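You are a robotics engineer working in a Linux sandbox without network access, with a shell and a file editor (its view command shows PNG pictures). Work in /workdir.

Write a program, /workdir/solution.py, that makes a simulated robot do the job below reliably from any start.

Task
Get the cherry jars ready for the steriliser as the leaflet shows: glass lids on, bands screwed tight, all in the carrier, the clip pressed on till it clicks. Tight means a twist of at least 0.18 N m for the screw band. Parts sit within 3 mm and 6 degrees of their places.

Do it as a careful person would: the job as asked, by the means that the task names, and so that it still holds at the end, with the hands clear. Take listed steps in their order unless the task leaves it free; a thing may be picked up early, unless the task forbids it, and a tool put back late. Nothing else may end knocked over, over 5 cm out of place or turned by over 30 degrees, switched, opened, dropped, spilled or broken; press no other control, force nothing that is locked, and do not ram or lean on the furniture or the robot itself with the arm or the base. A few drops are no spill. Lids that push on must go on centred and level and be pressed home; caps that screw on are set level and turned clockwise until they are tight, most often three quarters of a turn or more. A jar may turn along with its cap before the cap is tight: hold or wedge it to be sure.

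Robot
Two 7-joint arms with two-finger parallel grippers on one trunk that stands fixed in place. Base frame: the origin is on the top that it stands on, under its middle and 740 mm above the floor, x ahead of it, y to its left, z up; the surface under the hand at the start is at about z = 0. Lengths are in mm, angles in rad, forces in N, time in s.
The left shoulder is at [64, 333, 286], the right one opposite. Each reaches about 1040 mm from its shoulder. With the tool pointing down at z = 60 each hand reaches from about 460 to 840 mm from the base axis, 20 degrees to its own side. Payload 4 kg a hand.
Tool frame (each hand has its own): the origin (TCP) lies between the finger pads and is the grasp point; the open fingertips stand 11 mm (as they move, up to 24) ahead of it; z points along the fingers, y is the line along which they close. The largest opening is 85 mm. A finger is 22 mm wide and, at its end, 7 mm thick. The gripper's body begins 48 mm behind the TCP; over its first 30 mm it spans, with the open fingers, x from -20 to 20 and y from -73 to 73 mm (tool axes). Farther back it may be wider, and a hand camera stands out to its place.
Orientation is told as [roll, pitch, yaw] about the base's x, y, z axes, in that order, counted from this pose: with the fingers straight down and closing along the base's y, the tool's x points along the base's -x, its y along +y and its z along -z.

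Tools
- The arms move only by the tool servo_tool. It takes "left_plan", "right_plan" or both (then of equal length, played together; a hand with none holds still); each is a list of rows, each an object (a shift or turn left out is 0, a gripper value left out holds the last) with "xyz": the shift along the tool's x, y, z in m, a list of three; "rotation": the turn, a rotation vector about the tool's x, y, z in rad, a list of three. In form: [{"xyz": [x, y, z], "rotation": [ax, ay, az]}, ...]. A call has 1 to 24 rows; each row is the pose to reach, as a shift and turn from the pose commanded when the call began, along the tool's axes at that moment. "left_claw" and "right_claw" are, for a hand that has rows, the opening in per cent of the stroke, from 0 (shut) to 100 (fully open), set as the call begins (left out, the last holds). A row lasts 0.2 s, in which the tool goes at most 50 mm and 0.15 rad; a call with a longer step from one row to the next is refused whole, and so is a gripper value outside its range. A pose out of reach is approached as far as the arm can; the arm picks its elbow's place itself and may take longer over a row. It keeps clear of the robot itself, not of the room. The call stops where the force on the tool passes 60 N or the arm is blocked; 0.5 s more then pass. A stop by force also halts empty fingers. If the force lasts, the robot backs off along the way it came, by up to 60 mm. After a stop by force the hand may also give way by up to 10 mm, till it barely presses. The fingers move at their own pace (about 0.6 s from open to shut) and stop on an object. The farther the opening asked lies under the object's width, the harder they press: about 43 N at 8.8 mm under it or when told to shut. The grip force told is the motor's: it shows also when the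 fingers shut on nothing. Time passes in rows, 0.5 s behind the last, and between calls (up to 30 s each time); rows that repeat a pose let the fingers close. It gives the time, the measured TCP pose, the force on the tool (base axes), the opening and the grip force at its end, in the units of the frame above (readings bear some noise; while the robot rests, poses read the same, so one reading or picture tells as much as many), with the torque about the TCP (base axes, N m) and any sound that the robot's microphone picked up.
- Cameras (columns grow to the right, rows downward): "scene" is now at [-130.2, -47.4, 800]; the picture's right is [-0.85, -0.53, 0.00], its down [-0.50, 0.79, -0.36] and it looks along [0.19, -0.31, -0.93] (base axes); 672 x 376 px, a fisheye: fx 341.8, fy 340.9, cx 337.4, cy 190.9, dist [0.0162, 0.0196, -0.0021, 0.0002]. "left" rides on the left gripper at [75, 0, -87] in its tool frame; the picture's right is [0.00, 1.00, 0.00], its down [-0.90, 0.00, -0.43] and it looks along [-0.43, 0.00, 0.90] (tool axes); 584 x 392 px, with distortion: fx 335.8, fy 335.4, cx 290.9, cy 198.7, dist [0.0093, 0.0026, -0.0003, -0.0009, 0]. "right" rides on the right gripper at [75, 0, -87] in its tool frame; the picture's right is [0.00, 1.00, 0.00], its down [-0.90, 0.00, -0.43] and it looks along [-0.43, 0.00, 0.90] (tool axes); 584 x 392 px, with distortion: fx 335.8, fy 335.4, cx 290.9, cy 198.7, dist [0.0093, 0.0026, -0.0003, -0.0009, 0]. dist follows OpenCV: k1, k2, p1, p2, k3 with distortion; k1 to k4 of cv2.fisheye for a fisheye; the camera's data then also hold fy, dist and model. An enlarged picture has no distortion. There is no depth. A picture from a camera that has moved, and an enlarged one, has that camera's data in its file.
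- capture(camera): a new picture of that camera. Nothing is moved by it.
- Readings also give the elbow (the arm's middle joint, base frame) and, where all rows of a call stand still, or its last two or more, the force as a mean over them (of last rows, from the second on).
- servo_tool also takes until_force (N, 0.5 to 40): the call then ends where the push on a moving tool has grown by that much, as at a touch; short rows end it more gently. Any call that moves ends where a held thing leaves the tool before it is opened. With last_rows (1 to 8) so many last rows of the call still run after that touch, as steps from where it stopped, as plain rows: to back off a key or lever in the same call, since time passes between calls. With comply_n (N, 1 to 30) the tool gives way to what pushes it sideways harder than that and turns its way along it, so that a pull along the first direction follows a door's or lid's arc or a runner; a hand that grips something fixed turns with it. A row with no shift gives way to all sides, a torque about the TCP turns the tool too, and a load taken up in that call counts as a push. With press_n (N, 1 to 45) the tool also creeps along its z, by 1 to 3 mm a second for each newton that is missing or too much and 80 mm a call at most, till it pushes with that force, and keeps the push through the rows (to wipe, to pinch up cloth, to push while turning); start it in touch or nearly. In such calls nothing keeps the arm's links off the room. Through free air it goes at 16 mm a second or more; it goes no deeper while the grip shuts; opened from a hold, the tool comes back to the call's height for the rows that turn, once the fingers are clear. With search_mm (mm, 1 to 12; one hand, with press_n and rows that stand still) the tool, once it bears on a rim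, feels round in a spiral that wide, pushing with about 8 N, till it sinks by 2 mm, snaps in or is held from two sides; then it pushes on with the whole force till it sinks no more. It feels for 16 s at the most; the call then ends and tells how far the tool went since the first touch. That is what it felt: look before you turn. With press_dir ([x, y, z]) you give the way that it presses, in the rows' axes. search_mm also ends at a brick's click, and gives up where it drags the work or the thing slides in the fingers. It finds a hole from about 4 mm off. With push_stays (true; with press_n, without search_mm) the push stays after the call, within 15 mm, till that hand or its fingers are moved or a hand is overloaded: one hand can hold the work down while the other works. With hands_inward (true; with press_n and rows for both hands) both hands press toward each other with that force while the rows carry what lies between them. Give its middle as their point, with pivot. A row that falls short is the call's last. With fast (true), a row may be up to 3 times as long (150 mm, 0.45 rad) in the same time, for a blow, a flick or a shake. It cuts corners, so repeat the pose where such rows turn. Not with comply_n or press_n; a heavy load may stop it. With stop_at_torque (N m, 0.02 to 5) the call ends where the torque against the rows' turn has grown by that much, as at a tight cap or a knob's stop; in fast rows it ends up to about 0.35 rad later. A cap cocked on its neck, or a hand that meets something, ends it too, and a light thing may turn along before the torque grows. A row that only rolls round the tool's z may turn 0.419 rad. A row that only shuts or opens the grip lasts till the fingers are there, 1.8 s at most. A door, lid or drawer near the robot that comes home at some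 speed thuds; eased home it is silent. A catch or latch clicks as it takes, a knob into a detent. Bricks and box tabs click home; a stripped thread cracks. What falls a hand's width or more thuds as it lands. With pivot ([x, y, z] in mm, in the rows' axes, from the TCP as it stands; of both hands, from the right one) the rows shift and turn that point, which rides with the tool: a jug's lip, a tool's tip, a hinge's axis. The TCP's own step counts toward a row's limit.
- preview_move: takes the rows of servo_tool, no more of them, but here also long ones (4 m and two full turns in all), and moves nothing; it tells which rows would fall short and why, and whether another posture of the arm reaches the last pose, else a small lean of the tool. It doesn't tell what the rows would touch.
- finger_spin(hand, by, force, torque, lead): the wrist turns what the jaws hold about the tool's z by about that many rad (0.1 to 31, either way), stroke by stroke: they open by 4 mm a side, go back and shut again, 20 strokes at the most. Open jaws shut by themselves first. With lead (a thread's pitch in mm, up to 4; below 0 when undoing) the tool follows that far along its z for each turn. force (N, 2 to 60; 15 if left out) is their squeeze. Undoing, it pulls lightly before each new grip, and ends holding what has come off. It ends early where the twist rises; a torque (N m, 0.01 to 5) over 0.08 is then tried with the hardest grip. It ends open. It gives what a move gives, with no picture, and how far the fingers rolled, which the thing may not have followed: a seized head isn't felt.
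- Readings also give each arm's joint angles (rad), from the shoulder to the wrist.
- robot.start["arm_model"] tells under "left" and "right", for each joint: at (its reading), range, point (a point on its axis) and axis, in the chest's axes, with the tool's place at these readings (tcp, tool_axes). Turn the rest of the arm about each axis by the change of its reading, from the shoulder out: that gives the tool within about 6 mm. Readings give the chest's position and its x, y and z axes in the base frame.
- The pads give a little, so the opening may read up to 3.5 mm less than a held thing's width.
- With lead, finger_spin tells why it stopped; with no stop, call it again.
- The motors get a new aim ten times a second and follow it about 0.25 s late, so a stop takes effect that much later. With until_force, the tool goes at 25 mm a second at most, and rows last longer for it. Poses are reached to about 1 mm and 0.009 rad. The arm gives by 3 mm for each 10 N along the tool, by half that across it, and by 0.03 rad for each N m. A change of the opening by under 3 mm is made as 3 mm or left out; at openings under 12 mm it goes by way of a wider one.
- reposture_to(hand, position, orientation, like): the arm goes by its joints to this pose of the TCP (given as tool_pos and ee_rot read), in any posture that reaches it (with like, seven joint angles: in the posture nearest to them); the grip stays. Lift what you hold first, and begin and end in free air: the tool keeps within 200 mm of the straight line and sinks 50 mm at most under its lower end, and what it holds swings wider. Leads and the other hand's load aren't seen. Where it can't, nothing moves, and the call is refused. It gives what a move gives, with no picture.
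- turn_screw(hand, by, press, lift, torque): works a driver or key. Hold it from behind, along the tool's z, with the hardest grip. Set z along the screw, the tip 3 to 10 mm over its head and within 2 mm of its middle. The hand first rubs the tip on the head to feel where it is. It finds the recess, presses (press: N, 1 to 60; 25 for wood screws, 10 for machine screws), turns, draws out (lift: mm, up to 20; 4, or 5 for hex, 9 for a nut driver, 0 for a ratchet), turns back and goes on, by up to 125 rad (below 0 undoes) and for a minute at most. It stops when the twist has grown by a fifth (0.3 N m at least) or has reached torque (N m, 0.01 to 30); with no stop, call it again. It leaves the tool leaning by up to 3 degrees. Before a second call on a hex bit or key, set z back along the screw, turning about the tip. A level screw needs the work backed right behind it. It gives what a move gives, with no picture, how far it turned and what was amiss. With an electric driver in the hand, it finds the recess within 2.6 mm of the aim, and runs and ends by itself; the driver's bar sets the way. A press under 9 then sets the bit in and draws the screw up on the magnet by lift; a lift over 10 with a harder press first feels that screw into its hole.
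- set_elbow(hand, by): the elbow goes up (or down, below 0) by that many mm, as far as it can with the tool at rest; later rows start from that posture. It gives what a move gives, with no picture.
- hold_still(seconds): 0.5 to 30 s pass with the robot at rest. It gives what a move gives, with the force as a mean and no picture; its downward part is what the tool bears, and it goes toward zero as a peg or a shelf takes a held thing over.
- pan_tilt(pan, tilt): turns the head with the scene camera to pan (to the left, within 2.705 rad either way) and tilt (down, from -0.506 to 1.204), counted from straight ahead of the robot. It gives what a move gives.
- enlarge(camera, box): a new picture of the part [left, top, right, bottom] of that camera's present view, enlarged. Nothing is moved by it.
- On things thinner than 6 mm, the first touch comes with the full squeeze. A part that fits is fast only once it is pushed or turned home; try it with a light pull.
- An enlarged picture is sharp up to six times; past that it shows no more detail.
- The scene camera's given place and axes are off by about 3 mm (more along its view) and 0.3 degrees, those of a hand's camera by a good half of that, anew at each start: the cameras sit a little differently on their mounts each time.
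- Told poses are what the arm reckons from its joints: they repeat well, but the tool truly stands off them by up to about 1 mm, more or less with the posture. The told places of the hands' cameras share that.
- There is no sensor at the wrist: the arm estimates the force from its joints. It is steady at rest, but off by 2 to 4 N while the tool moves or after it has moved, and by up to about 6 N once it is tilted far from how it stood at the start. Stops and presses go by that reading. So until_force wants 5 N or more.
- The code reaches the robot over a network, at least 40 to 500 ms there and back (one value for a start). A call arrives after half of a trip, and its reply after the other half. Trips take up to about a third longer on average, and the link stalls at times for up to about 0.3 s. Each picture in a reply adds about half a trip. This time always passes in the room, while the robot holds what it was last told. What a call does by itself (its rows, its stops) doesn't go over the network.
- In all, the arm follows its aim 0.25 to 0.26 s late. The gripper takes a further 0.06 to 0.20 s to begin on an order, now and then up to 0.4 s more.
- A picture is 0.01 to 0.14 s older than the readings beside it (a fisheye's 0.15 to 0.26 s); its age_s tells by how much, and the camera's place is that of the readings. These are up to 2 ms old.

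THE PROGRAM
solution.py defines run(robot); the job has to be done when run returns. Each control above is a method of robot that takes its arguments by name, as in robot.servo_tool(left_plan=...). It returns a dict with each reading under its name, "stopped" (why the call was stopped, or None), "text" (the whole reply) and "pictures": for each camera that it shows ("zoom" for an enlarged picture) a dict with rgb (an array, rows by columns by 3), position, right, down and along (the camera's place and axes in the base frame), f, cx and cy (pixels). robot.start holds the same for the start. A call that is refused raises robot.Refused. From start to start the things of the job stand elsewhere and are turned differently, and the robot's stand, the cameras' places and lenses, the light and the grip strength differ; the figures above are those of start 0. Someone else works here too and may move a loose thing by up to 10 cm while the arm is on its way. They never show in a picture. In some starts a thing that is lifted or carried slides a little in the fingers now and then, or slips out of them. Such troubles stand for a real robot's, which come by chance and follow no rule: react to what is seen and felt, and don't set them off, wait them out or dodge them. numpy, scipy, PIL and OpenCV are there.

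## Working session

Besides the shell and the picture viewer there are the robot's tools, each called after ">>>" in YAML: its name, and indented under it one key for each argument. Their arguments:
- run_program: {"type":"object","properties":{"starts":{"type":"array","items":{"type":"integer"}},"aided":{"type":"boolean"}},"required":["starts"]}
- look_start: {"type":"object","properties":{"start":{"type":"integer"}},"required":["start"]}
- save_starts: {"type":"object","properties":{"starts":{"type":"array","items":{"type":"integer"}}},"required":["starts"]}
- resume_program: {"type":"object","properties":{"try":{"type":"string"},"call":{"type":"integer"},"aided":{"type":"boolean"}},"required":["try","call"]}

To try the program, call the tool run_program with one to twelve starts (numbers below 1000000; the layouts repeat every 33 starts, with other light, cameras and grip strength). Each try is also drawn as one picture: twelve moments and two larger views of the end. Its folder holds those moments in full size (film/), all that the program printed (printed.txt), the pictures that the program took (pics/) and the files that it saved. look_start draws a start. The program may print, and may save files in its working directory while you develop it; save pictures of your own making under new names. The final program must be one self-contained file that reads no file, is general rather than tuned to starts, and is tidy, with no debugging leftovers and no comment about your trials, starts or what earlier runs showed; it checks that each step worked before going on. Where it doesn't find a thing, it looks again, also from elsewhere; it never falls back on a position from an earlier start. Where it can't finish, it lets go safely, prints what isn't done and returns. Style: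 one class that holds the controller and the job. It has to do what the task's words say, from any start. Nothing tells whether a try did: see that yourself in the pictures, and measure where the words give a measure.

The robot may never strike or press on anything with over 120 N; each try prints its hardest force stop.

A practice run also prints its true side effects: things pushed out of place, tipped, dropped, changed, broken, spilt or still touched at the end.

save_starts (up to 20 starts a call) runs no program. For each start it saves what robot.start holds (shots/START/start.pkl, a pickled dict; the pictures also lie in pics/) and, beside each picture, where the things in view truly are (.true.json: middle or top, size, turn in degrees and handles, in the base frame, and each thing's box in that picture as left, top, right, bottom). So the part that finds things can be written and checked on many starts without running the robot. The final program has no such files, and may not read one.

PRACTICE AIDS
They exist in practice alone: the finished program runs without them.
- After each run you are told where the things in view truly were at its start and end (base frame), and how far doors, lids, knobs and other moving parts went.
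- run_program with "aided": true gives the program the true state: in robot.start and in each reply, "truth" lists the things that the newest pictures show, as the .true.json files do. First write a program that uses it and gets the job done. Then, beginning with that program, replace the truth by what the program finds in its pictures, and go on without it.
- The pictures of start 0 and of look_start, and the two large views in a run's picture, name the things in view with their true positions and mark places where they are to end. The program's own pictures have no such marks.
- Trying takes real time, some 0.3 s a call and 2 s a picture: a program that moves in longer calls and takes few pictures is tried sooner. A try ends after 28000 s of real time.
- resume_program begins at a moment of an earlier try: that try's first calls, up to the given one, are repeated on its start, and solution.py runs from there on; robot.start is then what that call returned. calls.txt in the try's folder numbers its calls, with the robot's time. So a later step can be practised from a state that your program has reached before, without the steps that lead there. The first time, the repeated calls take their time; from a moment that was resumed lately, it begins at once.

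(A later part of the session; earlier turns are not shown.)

>>> run_program:
  starts: [405,406,407,408,421,422,423,424,425,426,427,428]

```text
start 405: the program ran to its end; ended at 954 s after 451 calls; force stops 0; side effects: none; picture: runs/047_start405/film.png
truly, at the start (base frame, mm): jar carrier middle [372.0, -29.0, 57.0], turned -94.0 degrees; cherry jar middle [242.0, 132.0, 39.0], turned -108.0 degrees; glass lid middle [205.0, -48.0, 7.0], turned 134.0 degrees; cherry jar middle [367.0, 245.0, 39.0], turned 6.0 degrees; glass lid middle [237.0, -383.0, 7.0], turned -89.0 degrees; cherry jar middle [445.0, 127.0, 39.0], turned 174.0 degrees; glass lid middle [227.0, -171.0, 7.0], turned 67.0 degrees; screw band middle [144.0, -154.0, 11.0], turned -154.0 degrees; screw band middle [262.0, -267.0, 11.0], turned -84.0 degrees; screw band middle [437.0, -392.0, 11.0], turned -45.0 degrees; spring clip middle [404.0, -237.0, 14.0], turned -101.0 degrees; jar leaflet middle [633.0, -60.0, 133.0], turned -97.0 degrees
truly, at the end (base frame, mm): jar carrier middle [373.0, -29.0, 57.0], turned -94.0 degrees; cherry jar middle [422.0, -33.0, 43.0], turned 124.0 degrees; glass lid middle [346.0, -70.0, 83.0], turned 39.0 degrees; cherry jar middle [347.0, -69.0, 43.0], turned -87.0 degrees; glass lid middle [353.0, 13.0, 83.0], turned -151.0 degrees; cherry jar middle [353.0, 14.0, 43.0], turned 82.0 degrees; glass lid middle [422.0, -34.0, 83.0], turned -3.0 degrees; screw band middle [347.0, -69.0, 81.0], turned -30.0 degrees; screw band middle [422.0, -33.0, 81.0], turned 12.0 degrees; screw band middle [353.0, 14.0, 81.0], turned 94.0 degrees; spring clip middle [373.0, -29.0, 107.0], turned -95.0 degrees; jar leaflet middle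 [633.0, -60.0, 133.0], turned -97.0 degrees

start 406: the program ran to its end; ended at 922 s after 479 calls; force stops 0; side effects: none; picture: runs/047_start406/film.png
truly, at the start (base frame, mm): jar carrier middle [262.0, 90.0, 57.0], turned -89.0 degrees; cherry jar middle [350.0, 248.0, 39.0], turned -8.0 degrees; glass lid middle [198.0, -71.0, 7.0], turned -104.0 degrees; cherry jar middle [171.0, 355.0, 39.0], turned 65.0 degrees; glass lid middle [172.0, -151.0, 7.0], turned 9.0 degrees; cherry jar middle [429.0, 349.0, 39.0], turned -36.0 degrees; glass lid middle [276.0, -181.0, 7.0], turned 4.0 degrees; screw band middle [416.0, 168.0, 11.0], turned 176.0 degrees; screw band middle [449.0, -204.0, 11.0], turned 153.0 degrees; screw band middle [364.0, -221.0, 11.0], turned -2.0 degrees; spring clip middle [377.0, -78.0, 14.0], turned -84.0 degrees; jar leaflet middle [621.0, 64.0, 133.0], turned -90.0 degrees
truly, at the end (base frame, mm): jar carrier middle [262.0, 90.0, 57.0], turned -90.0 degrees; cherry jar middle [311.0, 90.0, 43.0], turned -96.0 degrees; glass lid middle [238.0, 132.0, 83.0], turned -166.0 degrees; cherry jar middle [239.0, 50.0, 43.0], turned -99.0 degrees; glass lid middle [239.0, 50.0, 83.0], turned -58.0 degrees; cherry jar middle [238.0, 133.0, 43.0], turned -122.0 degrees; glass lid middle [311.0, 90.0, 83.0], turned -64.0 degrees; screw band middle [311.0, 90.0, 81.0], turned -125.0 degrees; screw band middle [238.0, 133.0, 81.0], turned -117.0 degrees; screw band middle [239.0, 50.0, 81.0], turned 84.0 degrees; spring clip middle [262.0, 90.0, 107.0], turned -89.0 degrees; jar leaflet middle [621.0, 64.0, 133.0], turned -90.0 degrees

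start 407: the program ran to its end; ended at 1055 s after 494 calls; force stops 0; side effects: none; picture: runs/047_start407/film.png
truly, at the start (base frame, mm): jar carrier middle [274.0, -120.0, 57.0], turned -41.0 degrees; cherry jar middle [90.0, -137.0, 39.0], turned 128.0 degrees; glass lid middle [330.0, -284.0, 7.0], turned -142.0 degrees; cherry jar middle [215.0, 177.0, 39.0], turned 61.0 degrees; glass lid middle [448.0, -544.0, 7.0], turned 52.0 degrees; cherry jar middle [133.0, -1.0, 39.0], turned 79.0 degrees; glass lid middle [616.0, -354.0, 7.0], turned 23.0 degrees; screw band middle [344.0, 23.0, 11.0], turned 143.0 degrees; screw band middle [283.0, -426.0, 11.0], turned 157.0 degrees; screw band middle [623.0, -198.0, 11.0], turned 157.0 degrees; spring clip middle [510.0, -149.0, 14.0], turned -41.0 degrees; jar leaflet middle [515.0, 91.0, 133.0], turned -41.0 degrees
truly, at the end (base frame, mm): jar carrier middle [274.0, -120.0, 57.0], turned -41.0 degrees; cherry jar middle [227.0, -113.0, 43.0], turned 62.0 degrees; glass lid middle [290.0, -167.0, 83.0], turned 152.0 degrees; cherry jar middle [306.0, -83.0, 43.0], turned -65.0 degrees; glass lid middle [307.0, -82.0, 83.0], turned -44.0 degrees; cherry jar middle [291.0, -167.0, 43.0], turned -58.0 degrees; glass lid middle [228.0, -112.0, 83.0], turned 65.0 degrees; screw band middle [227.0, -113.0, 81.0], turned -175.0 degrees; screw band middle [291.0, -167.0, 81.0], turned -53.0 degrees; screw band middle [306.0, -83.0, 81.0], turned -113.0 degrees; spring clip middle [274.0, -120.0, 107.0], turned -40.0 degrees; jar leaflet middle [515.0, 91.0, 133.0], turned -41.0 degrees

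start 408: the program ran to its end; ended at 1032 s after 542 calls; force stops 0; side effects: none; picture: runs/047_start408/film.png
truly, at the start (base frame, mm): jar carrier middle [351.0, -53.0, 57.0], turned -86.0 degrees; cherry jar middle [160.0, 104.0, 39.0], turned -57.0 degrees; glass lid middle [170.0, -66.0, 7.0], turned -100.0 degrees; cherry jar middle [395.0, 110.0, 39.0], turned -20.0 degrees; glass lid middle [320.0, -318.0, 7.0], turned 174.0 degrees; cherry jar middle [274.0, 95.0, 39.0], turned -174.0 degrees; glass lid middle [149.0, -360.0, 7.0], turned -161.0 degrees; screw band middle [258.0, -448.0, 11.0], turned 0.0 degrees; screw band middle [194.0, -276.0, 11.0], turned -80.0 degrees; screw band middle [516.0, -401.0, 11.0], turned -118.0 degrees; spring clip middle [416.0, -233.0, 14.0], turned -86.0 degrees; jar leaflet middle [630.0, -73.0, 133.0], turned -90.0 degrees
truly, at the end (base frame, mm): jar carrier middle [351.0, -53.0, 57.0], turned -86.0 degrees; cherry jar middle [331.0, -96.0, 43.0], turned 172.0 degrees; glass lid middle [331.0, -95.0, 83.0], turned -175.0 degrees; cherry jar middle [400.0, -49.0, 43.0], turned -110.0 degrees; glass lid middle [401.0, -49.0, 83.0], turned 114.0 degrees; cherry jar middle [325.0, -12.0, 43.0], turned 93.0 degrees; glass lid middle [326.0, -12.0, 83.0], turned -67.0 degrees; screw band middle [325.0, -12.0, 81.0], turned -146.0 degrees; screw band middle [331.0, -96.0, 81.0], turned 6.0 degrees; screw band middle [400.0, -49.0, 81.0], turned 19.0 degrees; spring clip middle [351.0, -53.0, 107.0], turned -86.0 degrees; jar leaflet middle [630.0, -73.0, 133.0], turned -90.0 degrees

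start 421: the program ran to its end; ended at 997 s after 465 calls; force stops 0; side effects: none; picture: runs/047_start421/film.png
truly, at the start (base frame, mm): jar carrier middle [300.0, 2.0, 57.0], turned -88.0 degrees; cherry jar middle [123.0, 175.0, 39.0], turned 105.0 degrees; glass lid middle [198.0, -197.0, 7.0], turned -82.0 degrees; cherry jar middle [240.0, 357.0, 39.0], turned -31.0 degrees; glass lid middle [334.0, -174.0, 7.0], turned 53.0 degrees; cherry jar middle [305.0, 266.0, 39.0], turned -74.0 degrees; glass lid middle [127.0, -244.0, 7.0], turned 97.0 degrees; screw band middle [514.0, -309.0, 11.0], turned -173.0 degrees; screw band middle [411.0, 180.0, 11.0], turned 68.0 degrees; screw band middle [423.0, -341.0, 11.0], turned -21.0 degrees; spring clip middle [465.0, -178.0, 14.0], turned -3.0 degrees; jar leaflet middle [605.0, 58.0, 133.0], turned -79.0 degrees
truly, at the end (base frame, mm): jar carrier middle [300.0, 2.0, 57.0], turned -88.0 degrees; cherry jar middle [350.0, 4.0, 43.0], turned -52.0 degrees; glass lid middle [350.0, 3.0, 83.0], turned 164.0 degrees; cherry jar middle [279.0, -40.0, 43.0], turned -144.0 degrees; glass lid middle [280.0, -41.0, 83.0], turned -15.0 degrees; cherry jar middle [276.0, 42.0, 43.0], turned -144.0 degrees; glass lid middle [276.0, 42.0, 83.0], turned 61.0 degrees; screw band middle [276.0, 42.0, 81.0], turned -27.0 degrees; screw band middle [350.0, 4.0, 81.0], turned 94.0 degrees; screw band middle [279.0, -40.0, 81.0], turned 108.0 degrees; spring clip middle [300.0, 2.0, 107.0], turned -28.0 degrees; jar leaflet middle [605.0, 58.0, 133.0], turned -79.0 degrees

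start 422: the program ran to its end; ended at 835 s after 466 calls; force stops 0; side effects: none; picture: runs/047_start422/film.png
truly, at the start (base frame, mm): jar carrier middle [272.0, 100.0, 57.0], turned -67.0 degrees; cherry jar middle [386.0, 428.0, 39.0], turned -57.0 degrees; glass lid middle [448.0, 13.0, 7.0], turned 57.0 degrees; cherry jar middle [272.0, 325.0, 39.0], turned 21.0 degrees; glass lid middle [241.0, -76.0, 7.0], turned 112.0 degrees; cherry jar middle [430.0, 270.0, 39.0], turned 127.0 degrees; glass lid middle [281.0, -157.0, 7.0], turned -13.0 degrees; screw band middle [361.0, -71.0, 11.0], turned -168.0 degrees; screw band middle [338.0, -235.0, 11.0], turned 18.0 degrees; screw band middle [72.0, -213.0, 11.0], turned 96.0 degrees; spring clip middle [587.0, -182.0, 14.0], turned 120.0 degrees; jar leaflet middle [606.0, 126.0, 133.0], turned -83.0 degrees
truly, at the end (base frame, mm): jar carrier middle [272.0, 101.0, 57.0], turned -67.0 degrees; cherry jar middle [235.0, 130.0, 43.0], turned -116.0 degrees; glass lid middle [317.0, 118.0, 83.0], turned -33.0 degrees; cherry jar middle [317.0, 118.0, 43.0], turned -74.0 degrees; glass lid middle [266.0, 55.0, 83.0], turned 123.0 degrees; cherry jar middle [267.0, 54.0, 43.0], turned 61.0 degrees; glass lid middle [234.0, 131.0, 83.0], turned 17.0 degrees; screw band middle [267.0, 54.0, 81.0], turned 1.0 degrees; screw band middle [317.0, 118.0, 81.0], turned 117.0 degrees; screw band middle [235.0, 130.0, 81.0], turned -171.0 degrees; spring clip middle [272.0, 101.0, 107.0], turned 172.0 degrees; jar leaflet middle [606.0, 126.0, 133.0], turned -83.0 degrees; scrap dish middle [207.0, 584.0, 11.0], turned -82.0 degrees; knurled nut middle [121.0, 703.0, 6.0], turned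 -82.0 degrees; crank middle [116.0, 587.0, 17.0], turned -82.0 degrees

start 423: the program ran to its end; ended at 1327 s after 676 calls; force stops 0; side effects: none; picture: runs/047_start423/film.png
truly, at the start (base frame, mm): jar carrier middle [149.0, -201.0, 57.0], turned -49.0 degrees; cherry jar middle [-62.0, -119.0, 39.0], turned -155.0 degrees; glass lid middle [550.0, -309.0, 7.0], turned -78.0 degrees; cherry jar middle [-32.0, 130.0, 39.0], turned 101.0 degrees; glass lid middle [289.0, -341.0, 7.0], turned -123.0 degrees; cherry jar middle [221.0, -7.0, 39.0], turned -122.0 degrees; screw band middle [318.0, -87.0, 11.0], turned 171.0 degrees; screw band middle [248.0, -488.0, 11.0], turned 24.0 degrees; screw band middle [433.0, -339.0, 11.0], turned -133.0 degrees; spring clip middle [361.0, -252.0, 14.0], turned -44.0 degrees; jar leaflet middle [441.0, 31.0, 133.0], turned -49.0 degrees
truly, at the end (base frame, mm): jar carrier middle [148.0, -203.0, 57.0], turned -48.0 degrees; cherry jar middle [103.0, -189.0, 43.0], turned -175.0 degrees; glass lid middle [102.0, -190.0, 83.0], turned 158.0 degrees; cherry jar middle [157.0, -251.0, 43.0], turned 140.0 degrees; glass lid middle [184.0, -173.0, 83.0], turned 103.0 degrees; cherry jar middle [184.0, -172.0, 43.0], turned 102.0 degrees; glass lid middle [157.0, -251.0, 83.0], turned 159.0 degrees; screw band middle [184.0, -172.0, 81.0], turned -152.0 degrees; screw band middle [157.0, -251.0, 81.0], turned -109.0 degrees; screw band middle [103.0, -189.0, 81.0], turned -14.0 degrees; spring clip middle [148.0, -203.0, 107.0], turned -108.0 degrees; jar leaflet middle [441.0, 31.0, 133.0], turned -49.0 degrees

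start 424: the program ran to its end; ended at 1251 s after 655 calls; force stops 0; side effects: none; picture: runs/047_start424/film.png
truly, at the start (base frame, mm): jar carrier middle [388.0, -154.0, 57.0], turned 102.0 degrees; cherry jar middle [209.0, 35.0, 39.0], turned 92.0 degrees; glass lid middle [187.0, -116.0, 7.0], turned -98.0 degrees; cherry jar middle [278.0, 122.0, 39.0], turned 24.0 degrees; glass lid middle [153.0, -288.0, 7.0], turned 173.0 degrees; cherry jar middle [479.0, 40.0, 39.0], turned -102.0 degrees; glass lid middle [212.0, -204.0, 7.0], turned -73.0 degrees; screw band middle [23.0, -456.0, 11.0], turned -74.0 degrees; screw band middle [231.0, -542.0, 11.0], turned 12.0 degrees; screw band middle [231.0, -345.0, 11.0], turned 139.0 degrees; spring clip middle [412.0, -399.0, 14.0], turned -96.0 degrees; jar leaflet middle [617.0, -227.0, 133.0], turned -100.0 degrees
truly, at the end (base frame, mm): jar carrier middle [389.0, -154.0, 57.0], turned 102.0 degrees; cherry jar middle [343.0, -165.0, 43.0], turned 44.0 degrees; glass lid middle [343.0, -166.0, 83.0], turned -167.0 degrees; cherry jar middle [422.0, -190.0, 43.0], turned -85.0 degrees; glass lid middle [422.0, -189.0, 83.0], turned 159.0 degrees; cherry jar middle [403.0, -109.0, 43.0], turned 154.0 degrees; glass lid middle [403.0, -109.0, 83.0], turned 11.0 degrees; screw band middle [343.0, -165.0, 81.0], turned -164.0 degrees; screw band middle [422.0, -190.0, 81.0], turned 168.0 degrees; screw band middle [403.0, -109.0, 81.0], turned -164.0 degrees; spring clip middle [389.0, -154.0, 107.0], turned -14.0 degrees; jar leaflet middle [617.0, -227.0, 133.0], turned -100.0 degrees; rusty cone middle [343.0, 777.0, 18.0], turned -98.0 degrees

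start 425: the program ran to its end; ended at 835 s after 438 calls; force stops 0; side effects: none; picture: runs/047_start425/film.png
truly, at the start (base frame, mm): jar carrier middle [320.0, -14.0, 57.0], turned -104.0 degrees; cherry jar middle [470.0, 121.0, 39.0], turned -155.0 degrees; glass lid middle [112.0, -47.0, 7.0], turned -63.0 degrees; cherry jar middle [236.0, 214.0, 39.0], turned -100.0 degrees; glass lid middle [536.0, -291.0, 7.0], turned -150.0 degrees; cherry jar middle [422.0, 212.0, 39.0], turned 89.0 degrees; glass lid middle [303.0, -344.0, 7.0], turned 29.0 degrees; screw band middle [280.0, -222.0, 11.0], turned 1.0 degrees; screw band middle [388.0, -348.0, 11.0], turned -65.0 degrees; screw band middle [184.0, -365.0, 11.0], turned -55.0 degrees; spring clip middle [397.0, -191.0, 14.0], turned -88.0 degrees; jar leaflet middle [632.0, 25.0, 133.0], turned -82.0 degrees
truly, at the end (base frame, mm): jar carrier middle [321.0, -15.0, 57.0], turned -104.0 degrees; cherry jar middle [366.0, -27.0, 43.0], turned 134.0 degrees; glass lid middle [308.0, 31.0, 83.0], turned -163.0 degrees; cherry jar middle [308.0, 30.0, 43.0], turned 163.0 degrees; glass lid middle [366.0, -27.0, 83.0], turned 169.0 degrees; cherry jar middle [288.0, -49.0, 43.0], turned 13.0 degrees; glass lid middle [288.0, -49.0, 83.0], turned -3.0 degrees; screw band middle [288.0, -49.0, 81.0], turned 108.0 degrees; screw band middle [366.0, -27.0, 81.0], turned 59.0 degrees; screw band middle [308.0, 30.0, 81.0], turned 108.0 degrees; spring clip middle [321.0, -15.0, 107.0], turned -100.0 degrees; jar leaflet middle [632.0, 25.0, 133.0], turned -82.0 degrees

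start 426: the program ran to its end; ended at 1880 s after 761 calls; force stops 0; side effects: cherry band on the floor; picture: runs/047_start426/film.png
truly, at the start (base frame, mm): jar carrier middle [309.0, -26.0, 57.0], turned -72.0 degrees; cherry jar middle [306.0, 381.0, 39.0], turned -174.0 degrees; glass lid middle [157.0, -12.0, 7.0], turned 174.0 degrees; cherry jar middle [406.0, 293.0, 39.0], turned 148.0 degrees; glass lid middle [114.0, -164.0, 7.0], turned 117.0 degrees; cherry jar middle [319.0, 140.0, 39.0], turned -153.0 degrees; glass lid middle [283.0, -200.0, 7.0], turned 97.0 degrees; screw band middle [477.0, -343.0, 11.0], turned 164.0 degrees; screw band middle [379.0, -317.0, 11.0], turned -138.0 degrees; screw band middle [172.0, -372.0, 11.0], turned 145.0 degrees; spring clip middle [444.0, -190.0, 14.0], turned 109.0 degrees; jar leaflet middle [636.0, 68.0, 133.0], turned -80.0 degrees
truly, at the end (base frame, mm): jar carrier middle [309.0, -26.0, 57.0], turned -72.0 degrees; cherry jar middle [300.0, -72.0, 43.0], turned 114.0 degrees; glass lid middle [273.0, 8.0, 83.0], turned 175.0 degrees; cherry jar middle [354.0, -11.0, 43.0], turned 102.0 degrees; glass lid middle [354.0, -12.0, 83.0], turned 149.0 degrees; cherry jar middle [273.0, 8.0, 43.0], turned -174.0 degrees; glass lid middle [301.0, -72.0, 83.0], turned 100.0 degrees; screw band middle [-2875.0, 1419.0, -713.0], turned -34.0 degrees; screw band middle [300.0, -72.0, 88.0], turned -89.0 degrees; screw band middle [273.0, 8.0, 88.0], turned 72.0 degrees; spring clip middle [444.0, -190.0, 14.0], turned 109.0 degrees; jar leaflet middle [636.0, 68.0, 133.0], turned -80.0 degrees
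Not finished: a band could not be found, reached or seated. Left to do: 1 band(s) to put in place, 1 clip(s) to put in place, 3 band(s) to tighten, the clip to press on.

start 427: the program ran to its end; ended at 960 s after 468 calls; force stops 0; side effects: none; picture: runs/047_start427/film.png
truly, at the start (base frame, mm): jar carrier middle [307.0, 0.0, 57.0], turned -86.0 degrees; cherry jar middle [223.0, 149.0, 39.0], turned -117.0 degrees; glass lid middle [303.0, -196.0, 7.0], turned -37.0 degrees; cherry jar middle [304.0, 209.0, 39.0], turned 19.0 degrees; glass lid middle [402.0, -215.0, 7.0], turned 42.0 degrees; cherry jar middle [384.0, 226.0, 39.0], turned -47.0 degrees; glass lid middle [187.0, -409.0, 7.0], turned -173.0 degrees; screw band middle [474.0, -113.0, 11.0], turned 173.0 degrees; screw band middle [308.0, -410.0, 11.0], turned -9.0 degrees; screw band middle [167.0, -225.0, 11.0], turned -122.0 degrees; spring clip middle [567.0, -269.0, 14.0], turned 93.0 degrees; jar leaflet middle [613.0, 93.0, 133.0], turned -81.0 degrees
truly, at the end (base frame, mm): jar carrier middle [307.0, 1.0, 57.0], turned -87.0 degrees; cherry jar middle [355.0, 5.0, 43.0], turned 102.0 degrees; glass lid middle [286.0, -41.0, 83.0], turned -107.0 degrees; cherry jar middle [280.0, 40.0, 43.0], turned -110.0 degrees; glass lid middle [355.0, 6.0, 83.0], turned -68.0 degrees; cherry jar middle [286.0, -41.0, 43.0], turned -146.0 degrees; glass lid middle [280.0, 40.0, 83.0], turned 141.0 degrees; screw band middle [355.0, 5.0, 81.0], turned -131.0 degrees; screw band middle [280.0, 40.0, 81.0], turned 159.0 degrees; screw band middle [286.0, -41.0, 81.0], turned -24.0 degrees; spring clip middle [307.0, 1.0, 107.0], turned 154.0 degrees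; jar leaflet middle [613.0, 93.0, 133.0], turned -81.0 degrees; domed lid middle [266.0, 640.0, 18.0], turned -81.0 degrees; knurled nut middle [129.0, 608.0, 6.0], turned -81.0 degrees

start 428: the program ran to its end; ended at 842 s after 450 calls; force stops 0; side effects: none; picture: runs/047_start428/film.png
truly, at the start (base frame, mm): jar carrier middle [314.0, -11.0, 57.0], turned -89.0 degrees; cherry jar middle [171.0, 183.0, 39.0], turned 89.0 degrees; glass lid middle [282.0, -145.0, 7.0], turned -112.0 degrees; cherry jar middle [262.0, 160.0, 39.0], turned -79.0 degrees; glass lid middle [478.0, -6.0, 7.0], turned 84.0 degrees; cherry jar middle [424.0, 154.0, 39.0], turned 130.0 degrees; glass lid middle [123.0, -25.0, 7.0], turned 19.0 degrees; screw band middle [335.0, -283.0, 11.0], turned 16.0 degrees; screw band middle [122.0, -159.0, 11.0], turned -29.0 degrees; screw band middle [237.0, -333.0, 11.0], turned -112.0 degrees; spring clip middle [463.0, -241.0, 14.0], turned -115.0 degrees; jar leaflet middle [648.0, -9.0, 133.0], turned -89.0 degrees
truly, at the end (base frame, mm): jar carrier middle [314.0, -12.0, 57.0], turned -89.0 degrees; cherry jar middle [291.0, -53.0, 43.0], turned -18.0 degrees; glass lid middle [290.0, -53.0, 83.0], turned 170.0 degrees; cherry jar middle [291.0, 29.0, 43.0], turned 153.0 degrees; glass lid middle [362.0, -13.0, 83.0], turned -8.0 degrees; cherry jar middle [362.0, -12.0, 43.0], turned 23.0 degrees; glass lid middle [290.0, 30.0, 83.0], turned -110.0 degrees; screw band middle [362.0, -12.0, 81.0], turned 91.0 degrees; screw band middle [291.0, -53.0, 81.0], turned 92.0 degrees; screw band middle [291.0, 29.0, 81.0], turned -41.0 degrees; spring clip middle [314.0, -12.0, 107.0],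 turned -89.0 degrees; jar leaflet middle [648.0, -9.0, 133.0], turned -89.0 degrees; domed lid middle [365.0, 637.0, 18.0], turned -89.0 degrees
```

```bash
cd /workdir && md5sum solution.py && ls runs | tail -15 && for s in 405 406 407 408 421 422 423 424 425 426 427 428; do echo "== $s"; cat runs/047_start$s/printed.txt | head -20; wc -l runs/047_start$s/calls.txt; grep -c pan_tilt runs/047_start$s/calls.txt; done
```

```text
42a7b6fc6a3938cff7bcb5ddb6ced374  solution.py
045_start374
045_start382
046_start367
047_start405
047_start406
047_start407
047_start408
047_start421
047_start422
047_start423
047_start424
047_start425
047_start426
047_start427
047_start428
== 405
451 runs/047_start405/calls.txt
3
== 406
479 runs/047_start406/calls.txt
6
== 407
494 runs/047_start407/calls.txt
9
== 408
542 runs/047_start408/calls.txt
15
== 421
465 runs/047_start421/calls.txt
6
== 422
466 runs/047_start422/calls.txt
6
== 423
676 runs/047_start423/calls.txt
15
== 424
655 runs/047_start424/calls.txt
24
== 425
437 runs/047_start425/calls.txt
3
== 426
Not finished: a band could not be found, reached or seated. Left to do: 1 band(s) to put in place, 1 clip(s) to put in place, 3 band(s) to tighten, the clip to press on.
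761 runs/047_start426/calls.txt
192
== 427
468 runs/047_start427/calls.txt
9
== 428
450 runs/047_start428/calls.txt
3
```

```bash
cd /workdir && ls runs/047_start426 runs/047_start426/film && ls runs/047_start426/pics | wc -l && cut -c1-200 runs/047_start426/calls.txt | head -150
```

```text
runs/047_start426:
calls.txt
film
film.png
pics
printed.txt
solution.py

runs/047_start426/film:
00_0s.png
01_1206s.png
02_1418s.png
03_1516s.png
04_1595s.png
05_1637s.png
06_1746s.png
07_1778s.png
08_1801s.png
09_1823s.png
10_1875s.png
11_1880s.png
600
1 4.3 s reposture_to
2 8.7 s reposture_to
3 9.5 s servo_tool
4 9.6 s capture
5 17.9 s reposture_to
6 18.7 s servo_tool
7 18.8 s capture
8 19.1 s capture
9 19.4 s capture
10 21.7 s pan_tilt
11 21.8 s capture
12 24.0 s pan_tilt
13 24.1 s capture
14 26.3 s pan_tilt
15 26.4 s capture
16 36.6 s reposture_to
17 41.4 s reposture_to
18 41.5 s preview_move
19 42.8 s servo_tool
20 42.9 s capture
21 43.3 s preview_move
22 44.2 s servo_tool
23 48.0 s servo_tool
24 49.7 s servo_tool
25 52.4 s servo_tool
26 52.5 s capture
27 53.9 s preview_move
28 54.7 s servo_tool
29 60.4 s servo_tool
30 61.4 s servo_tool
31 62.4 s servo_tool
32 62.5 s capture
33 64.1 s servo_tool
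34 76.0 s reposture_to
35 76.2 s preview_move
36 77.2 s servo_tool
37 77.3 s capture
38 77.8 s preview_move
39 78.6 s servo_tool
40 82.4 s servo_tool
41 84.0 s servo_tool
42 87.8 s servo_tool
43 87.9 s capture
44 89.4 s preview_move
45 90.2 s servo_tool
46 96.2 s servo_tool
47 97.4 s servo_tool
48 98.7 s servo_tool
49 98.8 s capture
50 100.0 s servo_tool
51 106.1 s reposture_to
52 106.2 s preview_move
53 107.2 s servo_tool
54 107.4 s capture
55 107.8 s preview_move
56 108.6 s servo_tool
57 112.5 s servo_tool
58 114.2 s servo_tool
59 119.0 s servo_tool
60 119.2 s capture
61 120.3 s preview_move
62 121.2 s servo_tool
63 127.0 s servo_tool
64 128.0 s servo_tool
65 129.2 s servo_tool
66 129.4 s capture
67 131.1 s servo_tool
68 134.5 s reposture_to
69 134.7 s preview_move
70 135.7 s servo_tool
71 135.8 s capture
72 136.2 s preview_move
73 137.0 s servo_tool
74 140.9 s servo_tool
75 142.4 s servo_tool
76 144.8 s servo_tool
77 144.9 s capture
78 145.2 s preview_move
79 146.1 s servo_tool
80 150.7 s servo_tool
81 151.7 s servo_tool
82 153.1 s servo_tool
83 153.2 s capture
84 157.2 s reposture_to
85 157.3 s preview_move
86 158.3 s servo_tool
87 158.5 s capture
88 159.0 s preview_move
89 159.8 s servo_tool
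90 163.7 s servo_tool
91 165.4 s servo_tool
92 168.0 s servo_tool
93 168.2 s capture
94 168.4 s preview_move
95 169.3 s servo_tool
96 174.0 s servo_tool
97 175.0 s servo_tool
98 176.1 s servo_tool
99 176.2 s capture
100 180.8 s reposture_to
101 181.0 s preview_move
102 182.0 s servo_tool
103 182.2 s capture
104 182.6 s preview_move
105 183.4 s servo_tool
106 187.2 s servo_tool
107 188.9 s servo_tool
108 192.6 s servo_tool
109 192.7 s capture
110 193.0 s preview_move
111 193.8 s servo_tool
112 198.6 s servo_tool
113 199.6 s servo_tool
114 200.8 s servo_tool
115 201.0 s capture
116 205.4 s reposture_to
117 209.0 s reposture_to
118 217.6 s reposture_to
119 217.7 s preview_move
120 218.7 s servo_tool
121 218.8 s capture
122 219.4 s preview_move
123 220.2 s servo_tool
124 224.1 s servo_tool
125 225.8 s servo_tool
126 229.3 s servo_tool
127 229.4 s capture
128 230.1 s preview_move
129 230.9 s servo_tool
130 235.5 s servo_tool
131 236.6 s servo_tool
132 237.6 s servo_tool
133 237.7 s capture
134 245.4 s reposture_to
135 245.5 s preview_move
136 246.5 s servo_tool
137 246.7 s capture
138 247.1 s preview_move
139 247.9 s servo_tool
140 251.8 s servo_tool
141 253.5 s servo_tool
142 255.9 s servo_tool
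143 256.8 s servo_tool
144 258.2 s servo_tool
145 259.4 s servo_tool
146 260.3 s servo_tool
147 264.4 s reposture_to
148 265.4 s servo_tool
149 265.6 s capture
150 265.8 s capture
```

```bash
cd /workdir; sed -n 140,200p runs/047_start426/calls.txt; ls runs/047_start426/pics | sed -n 1,400p | tr '\n' ' ' | cut -c1-5000
```

```text
140 251.8 s servo_tool
141 253.5 s servo_tool
142 255.9 s servo_tool
143 256.8 s servo_tool
144 258.2 s servo_tool
145 259.4 s servo_tool
146 260.3 s servo_tool
147 264.4 s reposture_to
148 265.4 s servo_tool
149 265.6 s capture
150 265.8 s capture
151 268.9 s pan_tilt
152 269.0 s capture
153 271.2 s pan_tilt
154 271.3 s capture
155 273.5 s pan_tilt
156 273.6 s capture
157 279.2 s reposture_to
158 279.3 s capture
159 282.4 s pan_tilt
160 282.5 s capture
161 284.7 s pan_tilt
162 284.9 s capture
163 287.0 s pan_tilt
164 287.2 s capture
165 295.1 s reposture_to
166 297.9 s reposture_to
167 298.0 s capture
168 301.1 s pan_tilt
169 301.4 s capture
170 303.5 s pan_tilt
171 303.7 s capture
172 305.9 s pan_tilt
173 306.0 s capture
174 316.1 s reposture_to
175 318.9 s reposture_to
176 319.0 s capture
177 322.1 s pan_tilt
178 322.3 s capture
179 324.4 s pan_tilt
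180 324.5 s capture
181 326.7 s pan_tilt
182 326.8 s capture
183 339.5 s reposture_to
184 342.3 s reposture_to
185 342.4 s capture
186 345.6 s pan_tilt
187 345.7 s capture
188 347.9 s pan_tilt
189 348.0 s capture
190 350.2 s pan_tilt
191 350.3 s capture
192 364.2 s reposture_to
193 368.8 s reposture_to
194 368.9 s capture
195 372.1 s pan_tilt
196 372.2 s capture
197 374.4 s pan_tilt
198 374.5 s capture
199 376.7 s pan_tilt
200 376.8 s capture
000_left.json 000_left.png 000_right.json 000_right.png 000_scene.json 000_scene.png 005_left.json 005_left.png 009_right.json 009_right.png 010_left.json 010_left.png 011_right.json 011_right.png 013_scene.json 013_scene.png 015_scene.json 015_scene.png 017_scene.json 017_scene.png 024_left.json 024_left.png 031_left.json 031_left.png 039_left.json 039_left.png 045_left.json 045_left.png 053_left.json 053_left.png 060_left.json 060_left.png 066_left.json 066_left.png 074_left.json 074_left.png 081_left.json 081_left.png 087_left.json 087_left.png 094_left.json 094_left.png 101_left.json 101_left.png 105_left.json 105_left.png 113_left.json 113_left.png 119_left.json 119_left.png 124_left.json 124_left.png 131_left.json 131_left.png 137_left.json 137_left.png 145_right.json 145_right.png 152_right.json 152_right.png 158_right.json 158_right.png 163_right.json 163_right.png 176_left.json 176_left.png 177_right.json 177_right.png 179_scene.json 179_scene.png 181_scene.json 181_scene.png 183_scene.json 183_scene.png 185_right.json 185_right.png 187_scene.json 187_scene.png 189_scene.json 189_scene.png 191_scene.json 191_scene.png 194_left.json 194_left.png 196_scene.json 196_scene.png 198_scene.json 198_scene.png 200_scene.json 200_scene.png 203_right.json 203_right.png 206_scene.json 206_scene.png 208_scene.json 208_scene.png 210_scene.json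 210_scene.png 213_left.json 213_left.png 216_scene.json 216_scene.png 218_scene.json 218_scene.png 220_scene.json 220_scene.png 224_right.json 224_right.png 226_scene.json 226_scene.png 228_scene.json 228_scene.png 230_scene.json 230_scene.png 234_left.json 234_left.png 236_scene.json 236_scene.png 238_scene.json 238_scene.png 240_scene.json 240_scene.png 245_left.json 245_left.png 251_left.json 251_left.png 257_left.json 257_left.png 263_left.json 263_left.png 268_left.json 268_left.png 269_right.json 269_right.png 271_scene.json 271_scene.png 273_scene.json 273_scene.png 275_scene.json 275_scene.png 277_right.json 277_right.png 279_scene.json 279_scene.png 281_scene.json 281_scene.png 283_scene.json 283_scene.png 286_left.json 286_left.png 288_scene.json 288_scene.png 290_scene.json 290_scene.png 292_scene.json 292_scene.png 295_right.json 295_right.png 297_scene.json 297_scene.png 299_scene.json 299_scene.png 301_scene.json 301_scene.png 304_left.json 304_left.png 306_scene.json 306_scene.png 308_scene.json 308_scene.png 310_scene.json 310_scene.png 313_right.json 313_right.png 315_scene.json 315_scene.png 317_scene.json 317_scene.png 319_scene.json 319_scene.png 322_left.json 322_left.png 324_scene.json 324_scene.png 326_scene.json 326_scene.png 328_scene.json 328_scene.png 333_left.json 333_left.png 334_right.json 334_right.png 336_scene.json 336_scene.png 338_scene.json 338_scene.png 340_scene.json 340_scene.png 342_right.json 342_right.png 344_scene.json 344_scene.png 346_scene.json 346_scene.png 348_scene.json 348_scene.png 351_left.json 351_left.png 353_scene.json 353_scene.png 355_scene.json 355_scene.png 357_scene.json 357_scene.png 360_right.json 360_right.png 362_scene.json 362_scene.png 364_scene.json 364_scene.png 366_scene.json 366_scene.png 369_left.json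 369_left.png 371_scene.json 371_scene.png 373_scene.json 373_scene.png 375_scene.json 375_scene.png 378_right.json 378_right.png 380_scene.json 380_scene.png 382_scene.json 382_scene.png 384_scene.json 384_scene.png 387_left.json 387_left.png 389_scene.json 389_scene.png 391_scene.json 391_scene.png 393_scene.json 393_scene.png 398_left.json 398_left.png 404_left.json 404_left.png 405_right.json 405_right.png 407_scene.json 407_scene.png 409_scene.json 409_scene.png 411_scene.json 411_scene.png 413_right.json 413_right.png 415_scene.json 415_scene.png 417_scene.json 417_scene.png 419_scene.json 419_scene.png 422_left.json 422_left.png 424_scene.json 424_scene.png 426_scene.json 426_scene.png 428_scene.json 428_scene.png 431_right.json 431_right.png 433_scene.json 433_scene.png 435_scene.json 435_scene.png 437_scene.json 437_scene.png 440_left.json 440_left.png 442_scene.json 442_scene.png 444_scene.json 444_scene.png 446_scene.json 446_scene.png 449_right.json 449_right.png 451_scene.json 451_scene.png 453_scene.json 453_scene.png 455_scene.json 455_scene.png 458_left.json 458_left.png 460_scene.json 460_scene.png 462_scene.json 462_scene.png 464_scene.json 464_scene.png 468_left.json 468_left.png 469_right.json 469_right.png 471_scene.json 471_scene.png 473_scene.json 473_scene.png 475_scene.json 475_scene.png 477_right.json 477_right.png 479_scene.json 479_scene.png 481_scene.json 481_scene.png 483_scene.json 483_scene.png 486_left.json 486_left.png 488_scene.json 488_scene.png 490_scene.json 490_scene.png 492_scene.json 492_scene.png 495_right.json 495_right.png 497_scene.json 497_scene.png 499_scene.json 499_scene.png 501_scene.json 501_scene.png 504_left.json 504_left.png 506_scene.json 506_scene.png 508_scene.json 508_scene.png 510_scene.json 510_scene.png 513_right.json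 513_right.png 515_scene.json 
```

View /workdir/runs/047_start426/film.png

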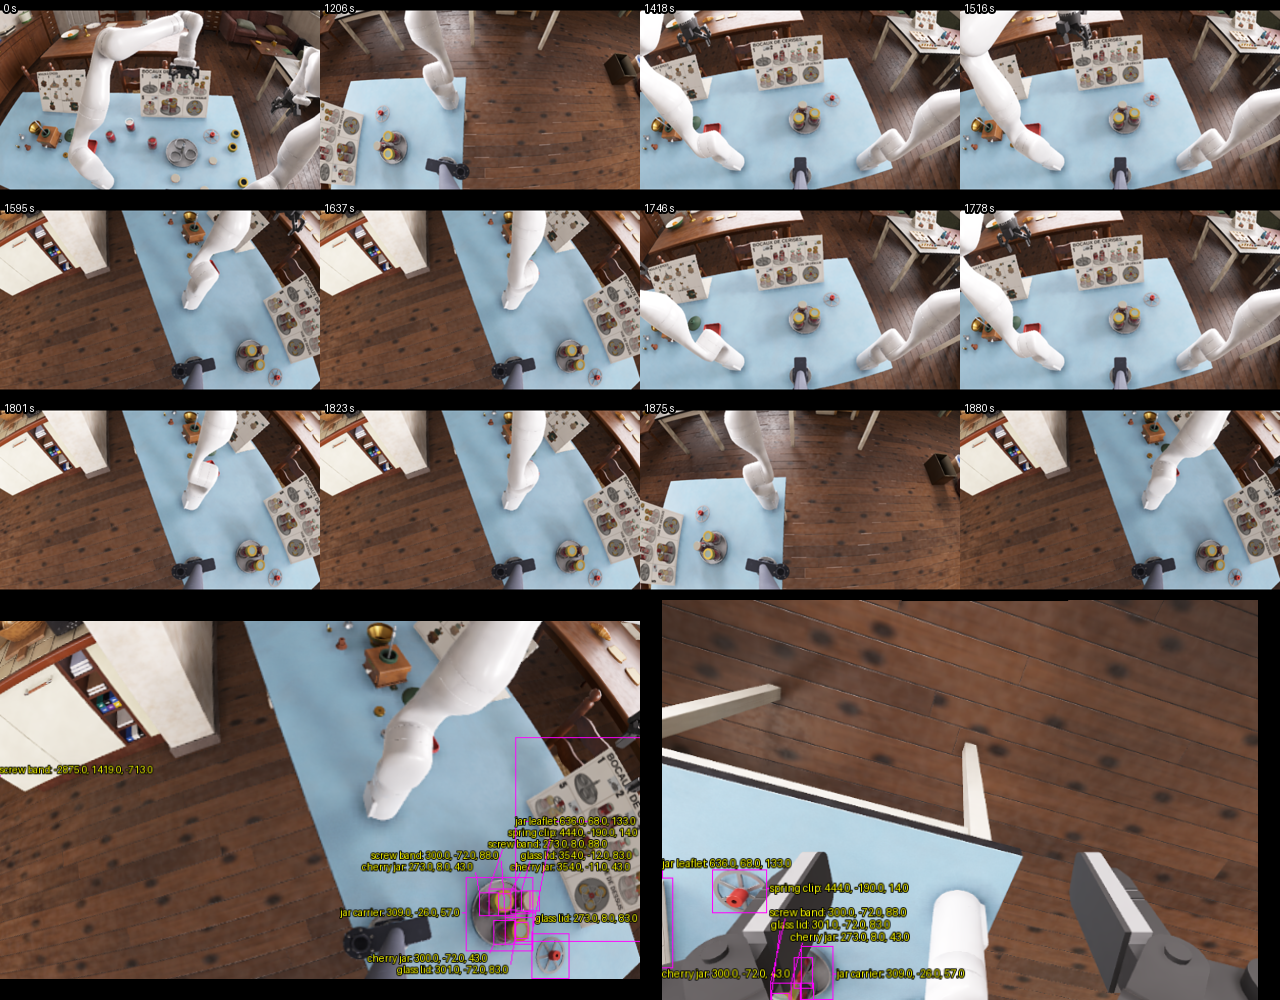

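```bash
cd /workdir && grep -n "def " solution.py | sed -n 1,200p | awk '{print $1,$3}' | tr '\n' ' ' | cut -c1-4000; echo; python - <<'E'
import re
s=open('solution.py').read()
for m in ['take','carry','put','place','transfer','let_go','recover']:
    r=re.search(r'    def %s\(.*?(?=\n    def |\Z)'%m,s,re.S)
    if r: print(r.group(0))
E
```

```text
146: __init__(self, 168: read_arm(self, 182: wrap(angle): 186: frame(pose): 193: chain(self, 206: pursue(self, 217: posture(self, 234: park_pose(self, 243: tip(opening): 247: balls(self, 259: columns(self, 274: distance(self, 296: margin(self, 312: rehearse(self, 328: line(start, 334: grip_pose(self, 341: orbit(self, 347: sweep(self, 365: rate_columns(self, 373: plan_carries(self, 409: plan_lift(self, 434: missed(self, 438: distaste(self, 442: ring_goal(self, 449: post_goal(self): 452: table_goals(self, 473: plan_fetches(self, 499: plan_strokes(self, 517: plan_twists(self, 550: swept(self, 556: plan_holds(self, 587: plan_route(self, 589: room(q): 592: penalty(a, 623: call(self, 630: tool(self, 635: joints(self, 638: pose(self, 646: rows(self, 653: follow(self, 677: move(self, 683: roll(self, 686: grip(self, 691: holds(self, 695: rise(self, 703: feel(self, 708: reachable(self, 713: travel(self, 725: swing(self, 747: park(self, 751: send(self, 760: look(self, 786: ramp(value, 802: project(view, 819: sample(image, 826: visible(self, 839: contrast(self, 848: fit(self, 871: calibrate(self, 880: rims(self, 888: likeness(self, 909: place(self, 917: spot(self, 923: convincing(self, 928: colouring(self, 934: outline(self, 944: attitudes(self, 961: spot_fallen(self, 969: spot_held(self, 981: spot_carrier(self, 999: turn_needed(self, 1011: survey(self, 1031: look_round(self): 1038: wanted(self, 1044: missing(self): 1047: read_table(self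, 1064: on_table(self, 1070: shaded(self, 1076: find_leaflets(self, 1101: sightings(self, 1118: find_carrier(self, 1128: set_carrier(self, 1136: find_parts(self, 1148: find_clutter(self, 1168: run(self): 1185: let_go(self, 1193: fetch(self, 1220: start_over(self, 1227: approach(self, 1234: feasible(self, 1239: sight(self, 1256: take(self, 1268: turn_over(self, 1280: bring_back(self, 1291: put(self, 1309: aim(self, 1337: find_top(self, 1342: seat(self, 1357: confirm(self, 1378: screw(self, 1385: run_down(self, 1416: tighten(self, 1453: twist(self, 1455: torques(): 1473: press_clip(self): 1503: clicked(self): 1507:def  

    def take(self, plan):
        """Grips the part. Tells whether it is between the fingers."""
        hand, name = plan.hand, plan.part.kind
        height = min(self.pose(hand)[2], plan.take[2] + HOVER - 10)
        self.move(hand, np.r_[plan.take[:2], height, plan.take[3:]], opening=plan.opening)
        if any(self.feel(hand, plan.take) < 3 for _ in range(2)):
            self.grip(hand, 0)
            if self.holds(hand, name):
                return True
            self.grip(hand, plan.opening)
        return False

    def put(self, plan):
        """Carries the part to its goal and seats it there, or else brings it back. Tells whether it is seated."""
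        hand, name = plan.hand, plan.part.kind
        pose = None if self.follow(hand, plan.path) or not self.holds(hand, name) else self.aim(plan)
        if pose is not None:
            if self.seat(hand, pose, 2.8):
                pose = self.pose(hand)
                self.grip(hand, KINDS[name].width + 12)
                self.rise(hand, pose[2] + HOVER)
                if self.confirm(hand, plan.part, plan.goal):
                    return True
                self.feel(hand, pose)
                if self.grip(hand, 0) < KINDS[name].width - 7:
                    self.grip(hand, KINDS[name].width + 12)
            self.rise(hand, plan.path[-1, 2])
        self.bring_back(plan)
        return False

    def place(self, view, name, foot, span):
        """Where, within this span of a place, the foot of an upright thing is, and how clear its edges are."""
        edges = self.rims(view, name, foot)
        if len(edges) < 24:
            return foot, 0.0
        step = 1.2 * np.linalg.norm(foot - view.eye) / view.f
        return self.fit(view, edges, foot, np.eye(3), (span, span, 0, 0, 0, 0), step)[::2]

    def let_go(self, hand):
        """Sets down whatever the hand still holds, and takes it clear."""
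        width = self.state[hand + "_width"]
        if width > 5 and self.state[hand + "_gripper_force"] > 10:
            self.feel(hand, self.pose(hand) * (1 - UP))
            self.grip(hand, width + 12)
        self.rise(hand, 250)
```

```bash
cd /workdir && for s in 406 407 408 421 422 423 424 427; do echo "== $s"; grep pan_tilt runs/047_start$s/calls.txt | awk 'NR%3==1{printf "%s@%s ", $1,$2}'; echo; tail -1 runs/047_start$s/calls.txt; done
```

```text
== 406
10@22.6 86@163.2 
479 921.6 s servo_tool
== 407
10@23.5 106@222.7 174@384.7 
494 1055.3 s servo_tool
== 408
10@21.2 67@123.6 109@197.7 167@292.6 198@365.7 
542 1031.8 s servo_tool
== 421
10@23.8 50@105.0 
465 996.7 s servo_tool
== 422
11@21.9 103@182.2 
466 834.8 s servo_tool
== 423
10@22.1 18@38.5 613@1210.7 621@1225.4 645@1271.5 
676 1327.1 s servo_tool
== 424
10@21.6 51@97.7 95@192.6 122@249.6 163@320.1 236@436.4 284@546.0 624@1202.9 
655 1251.3 s servo_tool
== 427
10@22.3 18@38.7 27@61.0 
468 959.7 s servo_tool
```

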